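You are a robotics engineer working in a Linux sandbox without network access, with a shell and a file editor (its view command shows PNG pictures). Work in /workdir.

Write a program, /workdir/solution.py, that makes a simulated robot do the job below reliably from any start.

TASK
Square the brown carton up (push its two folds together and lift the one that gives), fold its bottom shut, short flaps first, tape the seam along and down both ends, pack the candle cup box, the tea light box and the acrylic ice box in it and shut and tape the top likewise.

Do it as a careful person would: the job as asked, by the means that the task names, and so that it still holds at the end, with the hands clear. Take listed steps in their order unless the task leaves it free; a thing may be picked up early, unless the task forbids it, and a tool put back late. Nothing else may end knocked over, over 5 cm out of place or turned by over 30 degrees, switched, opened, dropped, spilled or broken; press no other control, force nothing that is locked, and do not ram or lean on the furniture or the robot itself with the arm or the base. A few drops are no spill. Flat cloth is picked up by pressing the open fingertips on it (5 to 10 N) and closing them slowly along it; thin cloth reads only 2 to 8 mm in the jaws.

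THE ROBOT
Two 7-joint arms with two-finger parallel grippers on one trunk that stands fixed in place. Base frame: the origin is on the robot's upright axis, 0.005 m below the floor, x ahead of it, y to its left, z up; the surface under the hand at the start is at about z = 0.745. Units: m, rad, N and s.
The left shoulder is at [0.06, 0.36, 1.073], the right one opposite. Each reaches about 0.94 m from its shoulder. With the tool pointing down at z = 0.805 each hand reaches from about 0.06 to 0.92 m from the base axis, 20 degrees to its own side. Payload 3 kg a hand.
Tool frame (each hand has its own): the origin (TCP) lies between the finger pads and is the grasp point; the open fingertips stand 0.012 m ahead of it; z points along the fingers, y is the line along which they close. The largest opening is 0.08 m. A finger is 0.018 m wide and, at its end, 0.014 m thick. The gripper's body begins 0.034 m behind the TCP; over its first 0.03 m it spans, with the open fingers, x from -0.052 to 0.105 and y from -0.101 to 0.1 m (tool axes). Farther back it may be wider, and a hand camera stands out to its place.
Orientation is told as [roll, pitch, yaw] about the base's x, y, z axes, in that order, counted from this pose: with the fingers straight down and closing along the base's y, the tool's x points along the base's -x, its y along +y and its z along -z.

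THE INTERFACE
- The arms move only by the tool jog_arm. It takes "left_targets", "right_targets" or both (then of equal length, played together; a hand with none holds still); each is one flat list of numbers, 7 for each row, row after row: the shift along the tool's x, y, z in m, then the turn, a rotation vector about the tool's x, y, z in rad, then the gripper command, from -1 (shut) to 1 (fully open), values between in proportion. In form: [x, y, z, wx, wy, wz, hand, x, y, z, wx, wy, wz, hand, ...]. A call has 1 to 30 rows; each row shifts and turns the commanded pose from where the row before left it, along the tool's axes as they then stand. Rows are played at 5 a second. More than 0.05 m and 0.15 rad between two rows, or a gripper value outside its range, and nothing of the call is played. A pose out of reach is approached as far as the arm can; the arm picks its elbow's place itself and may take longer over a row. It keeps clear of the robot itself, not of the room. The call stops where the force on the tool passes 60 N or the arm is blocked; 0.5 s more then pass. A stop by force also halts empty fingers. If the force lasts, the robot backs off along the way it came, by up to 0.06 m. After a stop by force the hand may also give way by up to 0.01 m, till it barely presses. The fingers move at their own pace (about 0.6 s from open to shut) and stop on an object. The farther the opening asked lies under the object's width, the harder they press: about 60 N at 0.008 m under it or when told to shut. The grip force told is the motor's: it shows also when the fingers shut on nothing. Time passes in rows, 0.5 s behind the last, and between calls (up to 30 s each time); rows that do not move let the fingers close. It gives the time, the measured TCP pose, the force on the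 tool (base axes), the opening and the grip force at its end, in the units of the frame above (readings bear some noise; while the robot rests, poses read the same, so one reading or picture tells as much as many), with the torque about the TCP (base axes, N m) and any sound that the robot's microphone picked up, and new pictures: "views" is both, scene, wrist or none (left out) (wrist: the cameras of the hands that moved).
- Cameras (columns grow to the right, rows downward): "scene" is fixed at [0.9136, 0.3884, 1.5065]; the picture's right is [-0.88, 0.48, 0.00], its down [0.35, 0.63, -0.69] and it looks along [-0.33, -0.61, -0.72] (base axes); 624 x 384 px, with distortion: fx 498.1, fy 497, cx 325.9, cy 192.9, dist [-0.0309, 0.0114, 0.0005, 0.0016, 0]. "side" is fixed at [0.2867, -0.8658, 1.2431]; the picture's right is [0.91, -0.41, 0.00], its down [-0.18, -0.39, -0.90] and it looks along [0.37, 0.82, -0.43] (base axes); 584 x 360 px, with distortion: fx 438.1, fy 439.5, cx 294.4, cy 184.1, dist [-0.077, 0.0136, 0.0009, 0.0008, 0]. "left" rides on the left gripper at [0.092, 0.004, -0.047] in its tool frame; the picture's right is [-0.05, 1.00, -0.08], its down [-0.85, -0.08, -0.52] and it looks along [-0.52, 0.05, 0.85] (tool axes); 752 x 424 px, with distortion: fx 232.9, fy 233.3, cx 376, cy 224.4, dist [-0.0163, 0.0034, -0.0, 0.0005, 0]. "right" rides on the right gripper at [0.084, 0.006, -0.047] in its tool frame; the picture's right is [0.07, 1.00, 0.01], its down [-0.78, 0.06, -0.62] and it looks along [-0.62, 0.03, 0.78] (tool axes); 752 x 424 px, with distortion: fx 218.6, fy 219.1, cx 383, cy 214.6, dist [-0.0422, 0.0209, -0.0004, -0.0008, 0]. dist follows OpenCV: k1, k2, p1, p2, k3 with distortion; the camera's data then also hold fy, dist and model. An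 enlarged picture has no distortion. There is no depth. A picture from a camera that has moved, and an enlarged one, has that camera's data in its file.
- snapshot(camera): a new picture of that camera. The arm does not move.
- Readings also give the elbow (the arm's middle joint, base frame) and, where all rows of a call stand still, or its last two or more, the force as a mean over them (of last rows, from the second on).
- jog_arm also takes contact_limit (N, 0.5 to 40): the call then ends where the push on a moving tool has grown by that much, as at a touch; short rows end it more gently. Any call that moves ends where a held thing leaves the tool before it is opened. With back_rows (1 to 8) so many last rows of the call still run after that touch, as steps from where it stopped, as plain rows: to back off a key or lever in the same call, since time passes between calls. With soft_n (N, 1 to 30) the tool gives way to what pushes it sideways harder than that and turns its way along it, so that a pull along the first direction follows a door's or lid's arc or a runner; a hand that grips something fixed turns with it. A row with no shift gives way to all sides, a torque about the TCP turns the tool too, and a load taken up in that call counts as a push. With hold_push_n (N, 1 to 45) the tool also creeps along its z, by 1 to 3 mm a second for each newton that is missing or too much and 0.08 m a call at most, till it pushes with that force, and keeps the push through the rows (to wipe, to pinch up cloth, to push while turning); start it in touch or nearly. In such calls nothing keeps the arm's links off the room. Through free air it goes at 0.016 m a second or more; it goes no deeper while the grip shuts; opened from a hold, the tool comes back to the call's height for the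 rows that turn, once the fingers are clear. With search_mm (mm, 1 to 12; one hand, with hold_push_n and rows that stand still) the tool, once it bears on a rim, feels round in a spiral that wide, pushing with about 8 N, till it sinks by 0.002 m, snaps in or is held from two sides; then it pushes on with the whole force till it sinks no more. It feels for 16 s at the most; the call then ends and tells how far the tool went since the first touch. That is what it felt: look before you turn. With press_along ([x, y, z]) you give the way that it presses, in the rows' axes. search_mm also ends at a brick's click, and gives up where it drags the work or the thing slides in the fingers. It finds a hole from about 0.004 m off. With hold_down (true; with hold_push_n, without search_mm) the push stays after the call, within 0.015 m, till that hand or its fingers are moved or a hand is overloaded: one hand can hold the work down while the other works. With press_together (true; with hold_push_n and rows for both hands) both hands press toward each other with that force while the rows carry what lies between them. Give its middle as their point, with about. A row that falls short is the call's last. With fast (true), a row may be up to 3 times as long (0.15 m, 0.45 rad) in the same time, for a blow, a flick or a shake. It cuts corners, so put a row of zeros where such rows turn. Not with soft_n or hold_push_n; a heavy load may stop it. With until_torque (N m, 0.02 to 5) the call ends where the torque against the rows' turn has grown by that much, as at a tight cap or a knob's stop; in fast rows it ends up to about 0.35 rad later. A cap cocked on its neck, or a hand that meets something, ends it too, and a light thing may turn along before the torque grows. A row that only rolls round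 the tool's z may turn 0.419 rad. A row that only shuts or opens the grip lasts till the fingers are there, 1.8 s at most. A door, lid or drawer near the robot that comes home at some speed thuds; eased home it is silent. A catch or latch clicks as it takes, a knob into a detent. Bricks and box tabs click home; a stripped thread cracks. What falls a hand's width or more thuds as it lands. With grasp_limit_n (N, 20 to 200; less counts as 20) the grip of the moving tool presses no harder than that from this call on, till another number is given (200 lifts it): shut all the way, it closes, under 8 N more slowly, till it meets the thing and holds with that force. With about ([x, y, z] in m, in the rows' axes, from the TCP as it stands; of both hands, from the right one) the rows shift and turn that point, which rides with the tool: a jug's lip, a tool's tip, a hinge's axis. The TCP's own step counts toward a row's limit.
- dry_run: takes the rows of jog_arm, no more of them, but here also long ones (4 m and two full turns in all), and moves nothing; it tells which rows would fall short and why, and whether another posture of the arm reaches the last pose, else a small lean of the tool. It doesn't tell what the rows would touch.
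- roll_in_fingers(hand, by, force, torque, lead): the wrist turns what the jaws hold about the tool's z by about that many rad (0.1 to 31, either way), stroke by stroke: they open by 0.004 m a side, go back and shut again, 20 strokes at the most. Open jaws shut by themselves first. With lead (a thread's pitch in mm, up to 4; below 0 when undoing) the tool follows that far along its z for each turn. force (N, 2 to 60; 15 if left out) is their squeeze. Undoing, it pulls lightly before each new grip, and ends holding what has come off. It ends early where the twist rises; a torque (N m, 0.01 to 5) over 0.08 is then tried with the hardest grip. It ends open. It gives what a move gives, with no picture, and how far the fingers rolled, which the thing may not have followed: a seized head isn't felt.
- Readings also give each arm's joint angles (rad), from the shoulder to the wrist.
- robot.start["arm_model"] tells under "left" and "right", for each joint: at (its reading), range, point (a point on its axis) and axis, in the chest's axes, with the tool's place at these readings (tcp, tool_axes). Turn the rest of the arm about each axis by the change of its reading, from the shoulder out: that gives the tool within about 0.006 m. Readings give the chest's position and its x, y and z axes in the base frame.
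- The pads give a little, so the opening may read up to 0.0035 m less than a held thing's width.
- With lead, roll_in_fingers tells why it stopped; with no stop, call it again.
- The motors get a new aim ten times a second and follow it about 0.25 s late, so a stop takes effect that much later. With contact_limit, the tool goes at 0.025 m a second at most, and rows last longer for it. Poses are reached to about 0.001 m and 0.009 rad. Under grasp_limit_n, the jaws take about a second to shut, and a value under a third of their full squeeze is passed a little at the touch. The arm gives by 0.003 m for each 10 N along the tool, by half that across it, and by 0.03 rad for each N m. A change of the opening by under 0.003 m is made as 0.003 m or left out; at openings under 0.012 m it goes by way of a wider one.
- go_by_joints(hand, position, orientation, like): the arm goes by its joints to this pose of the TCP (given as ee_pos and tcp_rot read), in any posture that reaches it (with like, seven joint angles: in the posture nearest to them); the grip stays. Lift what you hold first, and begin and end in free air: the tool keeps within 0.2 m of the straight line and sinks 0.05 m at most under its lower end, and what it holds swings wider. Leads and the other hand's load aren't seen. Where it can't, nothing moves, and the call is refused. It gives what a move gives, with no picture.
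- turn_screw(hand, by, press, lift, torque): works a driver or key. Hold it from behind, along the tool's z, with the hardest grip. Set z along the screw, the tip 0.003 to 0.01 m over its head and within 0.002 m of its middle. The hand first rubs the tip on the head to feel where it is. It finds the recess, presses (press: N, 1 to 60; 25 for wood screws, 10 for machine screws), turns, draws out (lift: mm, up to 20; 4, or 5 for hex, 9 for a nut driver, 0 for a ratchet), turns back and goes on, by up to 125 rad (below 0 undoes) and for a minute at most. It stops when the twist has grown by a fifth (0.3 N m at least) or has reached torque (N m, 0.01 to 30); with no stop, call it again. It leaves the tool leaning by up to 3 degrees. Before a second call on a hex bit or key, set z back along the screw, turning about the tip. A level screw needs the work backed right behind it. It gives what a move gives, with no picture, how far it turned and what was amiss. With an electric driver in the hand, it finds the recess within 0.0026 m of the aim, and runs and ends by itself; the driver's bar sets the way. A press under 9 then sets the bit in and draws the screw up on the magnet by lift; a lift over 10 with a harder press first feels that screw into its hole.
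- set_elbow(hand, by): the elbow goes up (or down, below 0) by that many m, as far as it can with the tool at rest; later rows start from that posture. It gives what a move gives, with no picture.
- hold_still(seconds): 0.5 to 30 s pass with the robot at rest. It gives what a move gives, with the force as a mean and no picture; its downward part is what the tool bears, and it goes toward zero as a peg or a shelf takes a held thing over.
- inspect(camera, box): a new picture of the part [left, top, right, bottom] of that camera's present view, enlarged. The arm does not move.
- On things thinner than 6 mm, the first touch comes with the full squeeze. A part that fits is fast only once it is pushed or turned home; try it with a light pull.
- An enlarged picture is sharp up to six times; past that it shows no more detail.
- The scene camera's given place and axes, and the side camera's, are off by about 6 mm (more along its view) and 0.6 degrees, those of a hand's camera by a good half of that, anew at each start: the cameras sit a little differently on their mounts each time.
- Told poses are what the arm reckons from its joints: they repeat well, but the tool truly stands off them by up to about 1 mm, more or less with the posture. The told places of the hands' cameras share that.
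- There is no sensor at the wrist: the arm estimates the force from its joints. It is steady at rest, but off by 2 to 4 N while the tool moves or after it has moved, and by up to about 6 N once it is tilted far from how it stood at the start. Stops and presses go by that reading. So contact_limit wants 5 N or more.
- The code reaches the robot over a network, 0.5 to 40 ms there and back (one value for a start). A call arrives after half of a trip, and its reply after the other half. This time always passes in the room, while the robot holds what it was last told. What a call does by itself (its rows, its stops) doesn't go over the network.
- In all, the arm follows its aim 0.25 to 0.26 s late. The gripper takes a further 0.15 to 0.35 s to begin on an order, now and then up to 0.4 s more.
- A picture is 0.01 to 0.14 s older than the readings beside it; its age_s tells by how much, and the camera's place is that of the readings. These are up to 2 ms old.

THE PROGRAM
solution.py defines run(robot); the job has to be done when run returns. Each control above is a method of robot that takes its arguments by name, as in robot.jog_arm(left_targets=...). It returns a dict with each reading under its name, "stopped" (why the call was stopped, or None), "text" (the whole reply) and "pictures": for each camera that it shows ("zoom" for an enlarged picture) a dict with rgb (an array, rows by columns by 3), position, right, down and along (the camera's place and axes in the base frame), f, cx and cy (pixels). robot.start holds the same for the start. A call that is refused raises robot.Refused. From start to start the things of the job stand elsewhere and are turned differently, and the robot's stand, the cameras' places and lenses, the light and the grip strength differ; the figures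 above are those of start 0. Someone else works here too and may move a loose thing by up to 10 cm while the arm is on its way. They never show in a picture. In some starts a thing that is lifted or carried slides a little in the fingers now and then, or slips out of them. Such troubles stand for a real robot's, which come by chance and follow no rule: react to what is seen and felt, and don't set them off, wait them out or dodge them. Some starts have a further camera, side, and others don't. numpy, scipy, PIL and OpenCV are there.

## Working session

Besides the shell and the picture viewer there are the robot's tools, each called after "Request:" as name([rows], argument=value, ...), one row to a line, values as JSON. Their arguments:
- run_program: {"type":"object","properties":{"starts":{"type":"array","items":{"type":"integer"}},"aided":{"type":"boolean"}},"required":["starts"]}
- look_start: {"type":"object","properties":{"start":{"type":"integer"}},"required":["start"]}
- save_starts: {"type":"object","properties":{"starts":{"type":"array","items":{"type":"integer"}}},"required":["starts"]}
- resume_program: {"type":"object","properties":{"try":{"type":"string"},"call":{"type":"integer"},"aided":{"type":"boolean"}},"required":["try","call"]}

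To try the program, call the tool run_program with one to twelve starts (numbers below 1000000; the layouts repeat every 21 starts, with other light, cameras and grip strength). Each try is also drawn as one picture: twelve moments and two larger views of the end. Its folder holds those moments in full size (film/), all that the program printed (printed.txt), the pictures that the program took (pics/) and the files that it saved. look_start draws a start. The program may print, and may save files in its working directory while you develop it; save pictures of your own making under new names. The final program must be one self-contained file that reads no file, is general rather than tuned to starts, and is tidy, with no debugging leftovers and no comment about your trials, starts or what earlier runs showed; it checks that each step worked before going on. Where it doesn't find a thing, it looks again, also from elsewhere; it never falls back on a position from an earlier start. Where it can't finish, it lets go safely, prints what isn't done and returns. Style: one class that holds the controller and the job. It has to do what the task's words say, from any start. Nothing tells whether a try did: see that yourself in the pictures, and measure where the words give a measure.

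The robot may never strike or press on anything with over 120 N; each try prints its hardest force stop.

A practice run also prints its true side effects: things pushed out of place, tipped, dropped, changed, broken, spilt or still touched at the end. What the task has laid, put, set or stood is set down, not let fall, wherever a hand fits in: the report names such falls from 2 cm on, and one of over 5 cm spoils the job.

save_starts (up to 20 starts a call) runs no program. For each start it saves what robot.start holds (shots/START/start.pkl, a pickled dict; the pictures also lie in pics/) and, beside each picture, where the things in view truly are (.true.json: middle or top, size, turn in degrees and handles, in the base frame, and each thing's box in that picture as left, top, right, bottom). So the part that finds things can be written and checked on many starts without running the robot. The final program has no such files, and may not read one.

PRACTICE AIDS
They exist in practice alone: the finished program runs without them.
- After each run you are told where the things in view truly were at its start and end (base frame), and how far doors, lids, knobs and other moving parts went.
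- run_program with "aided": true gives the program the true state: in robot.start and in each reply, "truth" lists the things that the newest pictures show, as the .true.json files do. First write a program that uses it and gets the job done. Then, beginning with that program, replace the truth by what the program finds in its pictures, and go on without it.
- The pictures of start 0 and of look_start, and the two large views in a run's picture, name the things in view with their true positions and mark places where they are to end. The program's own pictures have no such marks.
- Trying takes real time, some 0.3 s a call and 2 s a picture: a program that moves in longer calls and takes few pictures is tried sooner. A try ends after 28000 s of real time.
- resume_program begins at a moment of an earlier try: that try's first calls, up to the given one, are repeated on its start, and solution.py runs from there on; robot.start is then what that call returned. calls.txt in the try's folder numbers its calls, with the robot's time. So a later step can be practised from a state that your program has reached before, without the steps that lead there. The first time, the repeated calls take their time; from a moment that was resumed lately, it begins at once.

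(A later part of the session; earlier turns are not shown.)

```bash
cd /workdir && for f in runs/{08,09,10,11}*/log.txt; do awk -v f=$f '/step 2 /{on=1} /step 3 /{if(on&&n>1)print f,n; if(on)print "ok" > "/dev/stderr"; on=0} on&&/slid:/{n++}' $f; done 2>tmp/ok.txt; wc -l tmp/ok.txt; for f in src/[a-w]_*.py; do awk -v f=$f 'length>120 && !/self\.log\(/{print f":"NR": "$0}' $f; done | sed 's/^src.//'
```

```text
runs/084_start24/log.txt 2
runs/101_start75/log.txt 2
runs/114_start112/log.txt 2
54 tmp/ok.txt
a_head.py:67:                  *((*rim, z) for rim in ((0.06, 0), (0, 0.06), (-0.06, 0), (0, -0.06)) for z in (-0.16, -0.2, -0.24, -0.29))])
a_head.py:201:     """How near a pose comes to the other hand's home or to an end of the reach, the wrist's bend or its roll. 1 is the end."""
a_image.py:32:     walls = [(X * LENGTH / 2, end, short * WIDTH / 2, SHORT_HINGE), (short * WIDTH / 2, across, X * LENGTH / 2, LONG_HINGE)]
a_image.py:38:             flap, board = (way * cos(fold) - out * sin(fold)) * FLAP / 2, (out * cos(fold) + way * sin(fold)) * BOARD / 2
a_image.py:59:                   [ROLL_TOP - UP * 0.026, X * 0.05, Y * 0.05, UP * 0.025], [X * 0.155 - Y * 0.03, X * 0.035, Y * 0.025, UP * 0.025]]
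a_image.py:81:     return [np.r_[[corners.min(axis=0) + corners.max(axis=0)], np.diag(np.ptp(corners, axis=0))] / 2 @ axes.T for corners in pairs]
a_image.py:98:             for middle, yaw in zip(np.linspace(item.middle, goal.middle, count), np.linspace(item.yaw, goal.yaw, count))]
a_image.py:102:     """How far the nearest of the points stays from the blocks, below 0 inside one. Takes many sets of points at once."""
a_image.py:138:     return SimpleNamespace(picture=picture, mount=mount, colour=colour, edges=np.float32(np.dstack([edges.real, edges.imag])),
a_image.py:195:     """Yields (score, middle, yaw): a thing's own place, then where within that distance its level edges and colour show best."""
a_image.py:256:         found.append((np.sqrt(line_support(views, lines[6::3], blocks) * line_support(views, lines[1::3], blocks)), fold))
a_image.py:261:     """How far the tape's colour stands out from the card's along the seam and down both ends, as far as these are in sight."""
a_image.py:294:     """Turns knobs, (owner, attribute, likely error), till the things' edges lie on the pictures'. Returns the share that do."""
a_image.py:307:         masks = [shows(view, project(view, spots)) & in_sight(spots, view.picture["position"], blocks) for view in views]
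a_image.py:326:     knobs = [(item, "middle", X * 0.008), (item, "middle", Y * 0.008), (item, "middle", UP * height), (item, "yaw", 5.0)]
a_image.py:328:         knobs += [(item, "angle", 6.0)] + [(item, "folds", flap * 10) for flap in np.eye(4)[item.folds < 85] if not item.lying]
a_image.py:347:     """Up to four square-set lines, (outward normal, offset), that show clearly round the points known to be on the table."""
a_poses.py:4:     """Both hands at the folds of the lying carton: one props the fold on the table, the other lifts the one that gives."""
a_poses.py:14:             lifter: (high - unit(high - low) * press / 2 + steep * (UP * 0.003 - along * 0.002) - lift_axes @ edge, lift_axes, jaws(0.04))}
a_poses.py:18:     """The ways, (hand, pose), to take the bottom flap of the lying carton's uppermost wall, or to stand `away` from it."""
a_poses.py:48:     return {hand: (hinge_of(carton, out), out, np.cross(UP, out) * SIDE[hand]) for hand, out in sides(carton, long).items()}
a_poses.py:61:     return int(np.argmax([heading(carton.yaw + side + wall) @ out for side in (-90, 90) for wall in (carton.angle, 180)]))
a_poses.py:93:     return {hand: back_from(on_face(carton, out, fold, np.interp(fold, folds, radii), lean(out, np.interp(fold, folds, leans))), away)
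a_poses.py:193:     """The ways, (hand, pose), to grip a thing from afar: by an end, or the tape gun between its roll and the boss on its hub."""
a_poses.py:200:     ways = [("right", (item.middle + back * 0.095 + UP * 0.001, lean(back, tilt), jaws(0.055))) for tilt in (0, 12, 24, 32)]
a_poses.py:228:     return ARM * (1 - np.max([strain(hand, pose[0] + shifts, pose[1]) for stage in stages for hand, pose in stage.items()], axis=0))
a_poses.py:233:     points = np.concatenate([arm_points(hand, *pose) for stage in stages for hand, pose in stage.items()] + [*map(outline, items)])
b_motion.py:72:         fell a little short, after an alarm about a thing that is still held, and once after a jolt at the force limit."""
b_motion.py:90:             require(not short or all(alike(row, self.aim[hand]) for hand, row in wanted.items()), "a pose was out of reach")
b_motion.py:143:                     self.reading = self.robot.go_by_joints(hand=hand, position=goal[0].tolist(), orientation=[0, 0, 0], like=REST)
c_look.py:33:         flat = thing("carton", middle + UP * (self.table + BOARD), lying=True, angle=FLAT, folds=np.zeros(4), lower_fold=0)
c_look.py:52:         errors = [(mount, "error", step) for mount in self.mounts.values() for step in np.diag([0.003] * 3 + [0.006] * 3)]
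c_look.py:57:         self.table_edges = table_edges(views, self.table, np.array([item.middle for item in [*things, self.leaflet] if item]))
c_look.py:68:         spot = spots[np.argmin(risk(clearance(spots[:, None], blocks) - 0.03, most_room(ways, spots, blocks)) + 0.1 * spots @ X)]
c_look.py:71:         require(not self.move({hand: (spot - UP * 0.02,)}, speed=0.012, contact_limit=6), "the table is not where it seems")
d_plan.py:13:         """The carton on its flaps' tips at the place of the work, turned the shortest way for work on the short flaps."""
d_plan.py:20:         return [(hand, pose) for hand, pose in ways if strain(hand, *dangling(pose, carton, goal, 0.06)) < 0.995] or ways
d_plan.py:33:                 stages += [clasping(carton, *stage) for stage in ((0, 0, -0.03), (0.06, 60, 0), (0.06, 120, 0), (-0.048, 180, -0.03))]
d_plan.py:37:                 stages += [trapping(carton, fold, 0, away) for fold in (carton.folds[1], 60) for away in (0, 0.04) if not long]
d_plan.py:86:         return [other for other in (self.leaflet, self.gun, self.carton, *self.boxes) if other and other.name not in names]
d_plan.py:106:         cost += np.any([clearance(rims - shifts[:, None] * share, solid) < least for share in np.arange(0, 1, 0.1)], axis=0)
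d_plan.py:111:         """The least shift of the squared carton that leaves room to grip a thing or, failing this, one that leaves room to
d_plan.py:119:         passing = np.min([clearance(points + shifts[:, None] * share, solid) for share in np.linspace(0.2, 1, 5)], axis=0)
d_plan.py:123:         cost += np.minimum(risk(freed - 0.002), 1.15 - 4.5 * away.clip(0, 0.12)) + 0.5 * length(shifts) + (length(shifts) < 0.021)
d_plan.py:130:         hidden = [most_room(grips(item, PITCHES), shifts, blocks_of([carton, *fixed])) < 0.015 for carton in (work.tall, work.splayed)]
d_plan.py:132:         return sum(hidden) + in_the_way + 3 * risk((self.apart(item, shifts, work.gun_way) - 0.012).clip(0)) * (item.name in BOXES)
d_plan.py:147:             cost = risk(clearance(rims, solid) - 0.005, clearance(rims, loose) - 0.03, self.on_table(rims).min(axis=1) + 0.01)
d_plan.py:149:             cost += risk(most_room([(hand, carried(pose, item, turned)) for hand, pose in self.free_grips(item)], shifts, solid) - 0.003)
d_plan.py:152:             effort = np.where(np.min(margins, axis=0) > 0, risk(*margins) + 0.5 * (length(shifts) + self.moves_ahead(turned, shifts)),
e_handle.py:18:         self.follow({hand: [carried(self.aim[hand], item, step) for step in steps[:1] * 5 + steps]}, speed=0.07, spin=0.4,
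e_handle.py:30:                 effort = max(toil(hand, there, blocks) for there in poses[:count]) + 50 * (strain(hand, *pose[:2]) > 0.993)
e_handle.py:52:         _, hand, pose, goal = min([(toil(hand, pose, blocks) + toil(hand, carried(pose, item, goal), blocks), hand, pose, goal)
e_handle.py:57:         require(self.move({hand: pose}, speed=0.05, contact_limit=8), "the fingers met something beside the " + item.name)
e_handle.py:104:         """Sees with a hand's camera how the held thing sits between the fingers, where it may have drooped by such angles."""
e_handle.py:109:             seen = changed(load.item, middle=position + axes @ load.offset, frame=axes @ load.axes, yaw=0.0, pitch=droop)
e_handle.py:129:         self.follow({hand: [raised(pose, height) for height in np.linspace(0.006, -0.002, 5)]}, speed=0.05, contact_limit=7)
f_open.py:32:         self.move(*stages[:5:-1], *(opening(self.carton, angle, -0.004, 12, 25) for angle in (35, 25)), speed=0.04, spin=0.25)
f_open.py:33:         self.move({hand: (position + axes[:, 0] * 0.02 + UP * 0.04,) for hand, (position, axes) in self.aim.items()}, speed=0.1)
g_flaps.py:10:         poses = {hand: (*on_flap(*flap, splay, tilt), jaws(0.026 + 0.001 * abs(tilt - splay))) for hand, flap in flaps.items()}
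g_flaps.py:26:         stages = (45, 0), (60, 0.01), (75, 0.03), (90, 0.05), (107, 0.08), (90, 0.06), (70, 0.03), (55, 0.01), (55, 0.001)
g_flaps.py:36:         self.draw_by_flap(changed(self.carton, middle=self.work.place + UP * self.carton.middle[2], yaw=self.carton.yaw + by))
g_flaps.py:41:         flaps, splay = swivelling(carton, goal.middle, goal.yaw - carton.yaw), -carton.folds[flap_index(carton, near_flap(carton))]
g_flaps.py:109:         self.approach(carton, {hand: (carton.middle + slant(out, 35) * 0.22, lean(out, 25), OPEN) for hand, out in outs.items()})
g_flaps.py:110:         self.move(*(clasping(carton, height + over, turned, -away) for over, away in ((0.17, 0.06), (0.06, 0.04), (0, 0.03))))
g_flaps.py:122:         goal = changed(carton, middle=np.r_[place[:2], carton.middle[2]], yaw=carton.yaw + wrap(self.work.yaws[long] - carton.yaw, 180))
g_flaps.py:156:         return tinted(views, changed(box, middle=carton.middle, yaw=carton.yaw, size=(LENGTH, WIDTH, 2 * SHORT_HINGE))) > 0.08
g_flaps.py:164:         goals = [changed(box, middle=middle, yaw=bearing(along) + by, frame=turn(np.cross(along, UP), roll)) for by in (90, -90)]
h_tape.py:5:         pose = touching(self.carton.middle + seam(self.carton) * along + UP * TO_SHUT_FACE, UP, axes), axes, jaws(opening)
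h_tape.py:22:             way += [self.holding(rolling(self.carton, *step)) for step in np.linspace(self.roller, place, count + 1)[1:]]
h_tape.py:36:             lever = np.cross(rolling(self.carton, *place).frame @ ROLLER, seam(self.carton) * normal[0] + UP * normal[1])
h_tape.py:51:         """The left hand looks at the hanging gun, and pushes it straight where it has drooped in the right one's fingers."""
h_tape.py:59:             pose = touching(position + axes @ (load.offset + DOWN @ SIDE_PLATE - UP * 0.005), axes[:, 2], tool), tool, jaws(0.014)
j_job.py:49:             ("turning the carton over", [(self.turn_over,), (self.splay, True), (self.swivel, False), (self.splay, False)]),
```

```bash
cd /workdir && cat src/a_image.py
```

```text
# ---------------------------------------------------------------------- shapes
# A block is four rows: its middle and its three half edges. A line is its two ends.
BLOCK_EDGES = np.array([[np.r_[1, np.roll([end, a, b], axis)] for end in (-1, 1)]
                        for a in (-1, 1) for b in (-1, 1) for axis in range(3)])


def thing(name, middle, yaw=0.0, **more):
    return SimpleNamespace(name=name, middle=np.array(middle, float), yaw=yaw, pitch=0.0, frame=np.eye(3), **more)


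def laid(box, floor):
    """The ways in which a box may lie at its place on a floor of that height."""
    long, wide, high = BOXES[box.name]
    return [changed(box, size=size, middle=np.r_[box.middle[:2], floor + size[2] / 2])
            for size in ((long, wide, high), (long, high, wide))]


def changed(item, **changes):
    return SimpleNamespace(**{**vars(item), **changes})


def near(item, goal, distance, degrees):
    return np.linalg.norm(item.middle - goal.middle) < distance and abs(item.yaw - goal.yaw) < degrees


def carton_blocks(carton):
    """Walls and flaps. A lying carton is placed by its lowest wall, a standing one by its middle."""
    across, tube = (UP, Y) if carton.lying else (Y, UP)
    short = X * cos(carton.angle) + across * sin(carton.angle)
    end = X * sin(carton.angle) - across * cos(carton.angle)
    middle = short * WIDTH / 2 * carton.lying
    walls = [(X * LENGTH / 2, end, short * WIDTH / 2, SHORT_HINGE), (short * WIDTH / 2, across, X * LENGTH / 2, LONG_HINGE)]
    walls += [(-place, -out, along, hinge) for place, out, along, hinge in walls]
    blocks = []
    for (place, out, along, hinge), upper_fold in zip(walls, carton.folds):
        blocks.append([middle + place + out * BOARD / 2, along, tube * hinge, out * BOARD / 2])
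        for way, fold in ((tube, upper_fold), (-tube, carton.lower_fold)):
            flap, board = (way * cos(fold) - out * sin(fold)) * FLAP / 2, (out * cos(fold) + way * sin(fold)) * BOARD / 2
            blocks.append([middle + place + way * hinge + flap + board, along - unit(along) * 0.003, flap, board])
    return blocks


def ring(middle, radius):
    return [[middle + heading(angle) * radius, middle + heading(angle + 15) * radius] for angle in range(0, 360, 15)]


def edges_of(blocks):
    return np.einsum("eki,bij->bekj", BLOCK_EDGES, blocks).reshape(-1, 2, 3)


def axes_of(item):
    return item.frame @ turn(UP, item.yaw) @ turn(Y, item.pitch)


def shape(item):
    """The blocks that a thing fills and the edges by which it is known, in the base frame."""
    if item.name == "tape gun":
        blocks = [[X * -0.0515 - UP * 0.001, X * 0.063, Y * 0.0105, UP * 0.0155],
                  [ROLL_TOP - UP * 0.026, X * 0.05, Y * 0.05, UP * 0.025], [X * 0.155 - Y * 0.03, X * 0.035, Y * 0.025, UP * 0.025]]
        lines = [*edges_of(blocks[:1]), *ring(ROLL_TOP, 0.054), *ring(ROLL_TOP, 0.037)]
    elif item.name == "leaflet":
        foot, half, rise = Y * -0.096 + UP * 0.004, X * 0.21, Y * 0.144 + UP * 0.258
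        blocks = [[foot + rise / 2 + Y * 0.1, half, rise / 2, Y * 0.1]]
        lines = [[foot - half, foot + half], [foot - half, foot - half + rise], [foot + half, foot + half + rise]]
    else:
        blocks = carton_blocks(item) if item.name == "carton" else [[0 * X, *np.diag(item.size) / 2]]
        lines = edges_of(blocks)
        if item.name == "carton" and min(item.folds) >= 90:
            lid = [UP * (TO_SHUT_FACE - BOARD / 2), X * (LENGTH / 2 - 0.003), Y * (WIDTH / 2), UP * BOARD / 2]
            lines = edges_of([lid, *blocks[::3], *blocks[2::3]])
    spin = axes_of(item).T
    return np.array(blocks) @ spin + np.outer([1, 0, 0, 0], item.middle), np.array(lines) @ spin + item.middle


def bulk(item):
    """The blocks to keep out of. For the carton, one spans each pair of opposite walls with their flaps."""
    blocks, axes = shape(item)[0], axes_of(item)
    if item.name != "carton":
        return blocks
    pairs = [edges_of(blocks[np.arange(12) // 3 % 2 == long]).reshape(-1, 3) @ axes for long in (0, 1)]
    return [np.r_[[corners.min(axis=0) + corners.max(axis=0)], np.diag(np.ptp(corners, axis=0))] / 2 @ axes.T for corners in pairs]


def blocks_of(items):
    return [block for item in items if item for block in bulk(item)]


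def outline(item):
    """Points along the edges of a thing's blocks."""
    lines = edges_of(shape(item)[0])
    return np.concatenate([along_lines(lines, *sampling(lines, 0.029)), lines[::3].reshape(-1, 3)])


def between(item, goal):
    """A thing at steps along its straight way to a goal."""
    count = int(np.linalg.norm(goal.middle - item.middle) / 0.03 + abs(goal.yaw - item.yaw) / 10) + 2
    return [changed(item, middle=middle, yaw=yaw)
            for middle, yaw in zip(np.linspace(item.middle, goal.middle, count), np.linspace(item.yaw, goal.yaw, count))]


def clearance(points, blocks):
    """How far the nearest of the points stays from the blocks, below 0 inside one. Takes many sets of points at once."""
    least = np.ones(points.shape[:-2])
    for middle, *halves in blocks:
        inverse = np.linalg.inv(halves)
        beyond = (abs((points - middle) @ inverse) - 1) / length(inverse.T)
        least = np.minimum(least, beyond.max(axis=-1).min(axis=-1, initial=1.0))
    return least


def sampling(lines, spacing):
    """Spreads points over lines: for each its line and its share of the way along that."""
    counts = np.round(np.linalg.norm(lines[:, 1] - lines[:, 0], axis=1) / spacing + 0.1).astype(int)
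    return np.repeat(np.arange(len(lines)), counts), np.concatenate([(np.arange(n) + 0.5) / max(n, 1) for n in counts])


def along_lines(lines, which, share):
    return lines[which, 0] + (lines[which, 1] - lines[which, 0]) * share[:, None]


def in_sight(points, eye, blocks):
    seen = np.ones(len(points), bool)
    for middle, *halves in blocks:
        inverse = np.linalg.inv(halves * (1 - 0.0003 / np.linalg.norm(halves, axis=1))[:, None])
        start, way = (points - middle) @ inverse, (eye - points) @ inverse + 1e-9
        low, high = (-1 - start) / way, (1 - start) / way
        seen &= np.minimum(low, high).max(axis=1).clip(0) >= np.maximum(low, high).min(axis=1)
    return seen


# ---------------------------------------------------------------------- pictures

def view_of(picture, mount):
    """A picture made ready for measuring. `mount.error` corrects the place and the axes of its camera."""
    lab = cv2.GaussianBlur(cv2.cvtColor(np.float32(picture["rgb"]) / 255, cv2.COLOR_RGB2Lab), (0, 0), 0.7)
    colour = lab * np.float32([1, 1.5, 1.5])
    edges = edge_field(colour)
    return SimpleNamespace(picture=picture, mount=mount, colour=colour, edges=np.float32(np.dstack([edges.real, edges.imag])),
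                           tint=lab[..., 1:] / (lab[..., :1] + 16))


def project(view, points):
    """The pixels at which points show; far outside the picture for those behind the camera."""
    picture, error = view.picture, view.mount.error
    axes = np.column_stack([picture["right"], picture["down"], picture["along"]])
    local = (points - picture["position"] - axes @ error[:3]) @ (axes @ Rotation.from_rotvec(error[3:]).as_matrix())
    depth = np.maximum(local[..., 2], 1e-6)
    x, y = (local[..., 0] / depth).clip(-2.5, 2.5), (local[..., 1] / depth).clip(-1.6, 1.6)
    k1, k2, p1, p2 = picture.get("dist", np.zeros(5))[:4]
    square = x * x + y * y
    scale = np.maximum(1 + square * (k1 + square * k2), 0.75) + 2 * (p1 * y + p2 * x)
    return np.stack([picture["cx"] + picture["f"] * (x * scale + p2 * square),
                     picture["cy"] + picture.get("fy", picture["f"]) * (y * scale + p1 * square)], axis=-1)


def shows(view, pixels):
    return ((pixels > 3) & (pixels < np.array(view.tint.shape[1::-1]) - 4)).all(axis=-1)


def sample(image, pixels):
    return cv2.remap(image, np.float32(pixels), None, cv2.INTER_LINEAR, borderMode=cv2.BORDER_REPLICATE)


def edge_field(image):
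    """Edges as complex numbers: the square of the gradient, summed over the colours."""
    gradient = cv2.Sobel(image, -1, 1, 0, scale=1 / 8) + 1j * cv2.Sobel(image, -1, 0, 1, scale=1 / 8)
    return (gradient ** 2).sum(axis=-1)


def level_grid(middle, cells, cell=CELL):
    steps = np.arange(-cells, cells + 1) * cell
    return middle + steps[None, :, None] * X + steps[:, None, None] * Y


def level_maps(views, grid, tint=None, contrast=2.5):
    """What the views agree on in a level plane: its edges, and where it has the given tint."""
    edges, paint, count = 0, np.zeros(grid.shape[:2]), 0.5
    for view in views:
        pixels = project(view, grid)
        shown, field = shows(view, pixels), edge_field(sample(view.colour, pixels))
        edges, count = edges + shown * field / (abs(field) + contrast ** 2), count + shown
        if tint is not None:
            off = np.linalg.norm(sample(view.tint, pixels) - tint, axis=-1) / (0.15 + 0.15 * np.hypot(*tint))
            paint += shown * np.exp(-off ** 2)
    return edges / count, cv2.blur(paint / count, (3, 3))


def tinted(views, box):
    """The share of a box's top that shows its colour."""
    grid = box.middle + (level_grid(UP, 20, 0.045) * box.size / 2) @ axes_of(box).T
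    return np.mean(level_maps(views, grid, TINTS[box.name])[1] > 0.15)


def candidates(views, item, within, yaws):
    """Yields (score, middle, yaw): a thing's own place, then where within that distance its level edges and colour show best."""
    blocks, lines = shape(item)
    lines = lines[abs(lines[:, 1, 2] - lines[:, 0, 2]) < 0.1 * np.linalg.norm(lines[:, 1] - lines[:, 0], axis=1)]
    which, share = sampling(lines, CELL)
    points = along_lines(lines, which, share)
    seen = in_sight(points, item.middle + UP * 0.3, blocks)
    offsets, outward = points[seen] - item.middle, np.cross(UP, (lines[:, 1] - lines[:, 0])[which[seen]])
    outward /= np.copysign(np.linalg.norm(outward, axis=1), (outward * offsets).sum(axis=1))[:, None]
    reach, rim = int(within / CELL), int(np.linalg.norm(offsets[:, :2], axis=1).max() / CELL) + 6
    scores = np.zeros((len(yaws), 2 * reach + 1, 2 * reach + 1), np.float32)
    layers = np.round((offsets[:, 2] - offsets[:, 2].max()) / 0.009)
    for part in (layers == layer for layer in np.unique(layers) if np.mean(layers == layer) > 0.05):
        grid = level_grid(item.middle + UP * offsets[part, 2].mean(), reach + rim)
        edges, paint = level_maps(views, grid, TINTS.get(item.name))
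        maps = cv2.GaussianBlur(np.float32(np.dstack([edges.real, edges.imag, paint])), (0, 0), 0.8)
        for score, yaw in zip(scores, yaws):
            places, outs = (vectors[part] @ turn(UP, yaw - item.yaw).T for vectors in (offsets, outward))
            doubled = (outs[:, 0] + 1j * outs[:, 1]) ** 2
            pattern = np.zeros((2 * rim + 1, 2 * rim + 1, 3), np.float32)
            for channel, aside, weight in ((0, 0, doubled.real), (1, 0, doubled.imag), (2, -0.01, 1), (2, 0.012, -0.8)):
                cells = np.round((places + outs * aside) / CELL).astype(int) + rim
                np.add.at(pattern, (cells[:, 1], cells[:, 0], channel), weight)
            score += cv2.matchTemplate(maps, pattern, cv2.TM_CCORR) / len(offsets)
    grid = level_grid(item.middle, reach)
    yield float(scores[abs(yaws - item.yaw).argmin(), reach, reach]), item.middle, item.yaw
    while scores.max() > 0:
        best = np.unravel_index(scores.argmax(), scores.shape)
        yield float(scores[best]), grid[best[1:]], float(yaws[best[0]])
        scores[:, np.linalg.norm(grid - grid[best[1:]], axis=-1) < rim * CELL / 2] = 0


def edge_profiles(view, pixels, normals, span):
    """For each pixel, how clearly an edge crosses its normal at every half pixel within the span."""
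    field = sample(view.edges, pixels[:, None] + normals[:, None] * np.arange(-span, span + 0.1, 0.5)[:, None])
    doubled = np.column_stack([normals[:, 0] ** 2 - normals[:, 1] ** 2, 2 * normals[:, 0] * normals[:, 1]])
    strength = np.float32((field * doubled[:, None]).sum(axis=-1).clip(0))
    return strength / (cv2.dilate(strength, np.ones((1, 9))) + 1.5 ** 2)


def normals_of(pixels, ahead):
    return unit((ahead - pixels)[:, ::-1] * [1, -1] + 1e-12)


def line_support(views, lines, blocks):
    """The share of the lines, as far as they are in sight, that lies on the pictures' edges."""
    which, share = sampling(lines, 0.006)
    points, found = along_lines(lines, which, share), [np.zeros(15)]
    for view in views:
        pixels = project(view, points)
        normals = normals_of(pixels, project(view, along_lines(lines, which, share + 0.01)))
        seen = shows(view, pixels) & in_sight(points, view.picture["position"], blocks)
        found.append(edge_profiles(view, pixels, normals, 4)[seen, 6:11].max(axis=1))
    return np.concatenate(found).mean()


def seen_fold(views, carton, index):
    """The fold at which the tip and the sides of an upper flap show. Where none shows, it is the one expected."""
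    found = [(0.53, carton.folds[index])]
    for fold in range(-60, 76, 2):
        blocks = shape(changed(carton, folds=np.where(np.arange(4) == index, fold, carton.folds)))[0]
        lines = edges_of(blocks[[3 * index + 1]])
        found.append((np.sqrt(line_support(views, lines[6::3], blocks) * line_support(views, lines[1::3], blocks)), fold))
    return max(found)[1]


def tape_contrast(view, carton):
    """How far the tape's colour stands out from the card's along the seam and down both ends, as far as these are in sight."""
    line = [X * along + UP * TO_SHUT_FACE for along in np.linspace(-0.08, 0.08, 17)]
    line += [X * end * (LENGTH / 2 + BOARD) + UP * height for end in (-1, 1) for height in (0.036, 0.028, 0.02)]
    line = carton.middle + line @ axes_of(carton).T
    across = np.outer([-0.012, -0.008, 0.008, 0.012, -0.05, -0.042, 0.042, 0.05], heading(carton.yaw + carton.angle))
    tints = sample(view.tint, project(view, line[:, None] + across))
    seen = in_sight(line, view.picture["position"], shape(carton)[0])
    return seen * length(tints[:, :4].mean(axis=1) - tints[:, 4:].mean(axis=1))


def adjust(knobs, amounts):
    for (owner, name, step), amount in zip(knobs, amounts):
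        setattr(owner, name, getattr(owner, name) + step * amount)


def best_amounts(profiles, slopes, span, blurs):
    """The knob amounts that bring the most points onto edges; `slopes` tells the pixels that each moves them."""
    rows, amounts = np.arange(len(profiles)), np.zeros(slopes.shape[1])

    def cost(trial, table):
        place = (2 * (slopes @ trial + span)).clip(0, 4 * span - 1e-3)
        low, high = table[rows, place.astype(int)], table[rows, place.astype(int) + 1]
        return trial @ trial - (low + (high - low) * (place % 1)).sum(), 2 * trial - 2 * (high - low) @ slopes

    for blur in blurs:
        blurred = cv2.GaussianBlur(profiles, (0, 1), 2 * blur)
        for knob in np.eye(len(amounts)):
            amounts = min(amounts + knob * np.linspace(-1, 1, 21)[:, None], key=lambda trial: cost(trial, blurred)[0])
        amounts = minimize(cost, amounts, args=(blurred,), jac=True, method="BFGS", options={"maxiter": 80}).x
    return amounts, -cost(amounts, profiles)[0] / len(profiles)


def fit(views, items, knobs, span=16):
    """Turns knobs, (owner, attribute, likely error), till the things' edges lie on the pictures'. Returns the share that do."""
    def outlines():
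        return [np.concatenate(parts) for parts in zip(*map(shape, items))]

    def trace(ahead=0.0):
        points = along_lines(outlines()[1], which, share + ahead)
        return np.concatenate([project(view, points[mask]) for view, mask in zip(views, masks)])

    support = 0.0
    for blurs in ((3, 1.5), (1.2, 0.6)):
        blocks, lines = outlines()
        which, share = sampling(lines, 0.009)
        spots = along_lines(lines, which, share)
        masks = [shows(view, project(view, spots)) & in_sight(spots, view.picture["position"], blocks) for view in views]
        owner = np.repeat(np.arange(len(views)), np.sum(masks, axis=1))
        if len(owner) < 20:
            return 0.0
        pixels = trace()
        normals = normals_of(pixels, trace(0.01))
        profiles = np.concatenate([edge_profiles(views[n], pixels[owner == n], normals[owner == n], span)
                                   for n in np.unique(owner)])
        slopes = []
        for knob in knobs:
            adjust([knob], [0.01])
            slopes.append(((trace() - pixels) * normals).sum(axis=1) * 100)
            adjust([knob], [-0.01])
        amounts, support = best_amounts(profiles, np.column_stack(slopes), span, blurs)
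        adjust(knobs, amounts)
    return support


def knobs_of(item, height=0.0):
    knobs = [(item, "middle", X * 0.008), (item, "middle", Y * 0.008), (item, "middle", UP * height), (item, "yaw", 5.0)]
    if item.name == "carton" and item.angle != FLAT:
        knobs += [(item, "angle", 6.0)] + [(item, "folds", flap * 10) for flap in np.eye(4)[item.folds < 85] if not item.lying]
    return knobs


def locate(views, item, within, yaws, tries=4, height=0.0, outside=None):
    """Moves a thing to the place that the pictures bear out best. Returns the share of its edges that show there."""
    found = []
    for score, middle, yaw in islice(candidates(views, item, within, yaws), tries):
        trial = changed(item, middle=middle, yaw=yaw)
        support = fit(views, [trial], knobs_of(trial, height))
        support -= 0.3 * (item.name in BOXES and tinted(views, trial) < 0.3)
        if not (outside and near(trial, outside, 0.09, 360)):
            found.append((score + 2 * support, support, trial))
    _, support, trial = max(found, key=lambda entry: entry[0], default=(0, 0.0, item))
    vars(item).update(vars(trial))
    return support


def table_edges(views, height, inside):
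    """Up to four square-set lines, (outward normal, offset), that show clearly round the points known to be on the table."""
    grid = level_grid(np.r_[inside.mean(axis=0)[:2], height], 230)
    edges = level_maps(views, grid, contrast=5.0)[0]
    points, edges = grid[abs(edges) > 0.15], edges[abs(edges) > 0.15]
    lines = []
    for angle in np.arange(0, 360, 0.5):
        normal, least = heading(angle), (inside @ heading(angle)).max()
        cells = ((points @ normal - least) / CELL + 1).clip(0, 150).astype(int)
        votes = np.bincount(cells, (edges * np.exp(-2j * np.radians(angle))).real.clip(0) ** 2, 151)[1:-1]
        votes = np.convolve(votes, [-1, -1, 0, 1, 2, 1, 0, -1, -1], "same")
        lines.append((votes.max(), normal, least + (votes.argmax() + 0.5) * CELL))
    best = max((lines[start::180] for start in range(180)), key=lambda four: sum(map(first, four)))
    return [(normal, offset) for votes, normal, offset in best if votes > 100]


def short_of_wall(leaflet, edges):
    """A line, (normal, offset), that keeps the hands off the wall behind the leaflet."""
    back = heading(leaflet.yaw + 90)
    lines = [(-normal, 0.64 - offset) for normal, offset in edges if normal @ back < -0.8]
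    return lines[0] if lines else (back, leaflet.middle @ back)
```

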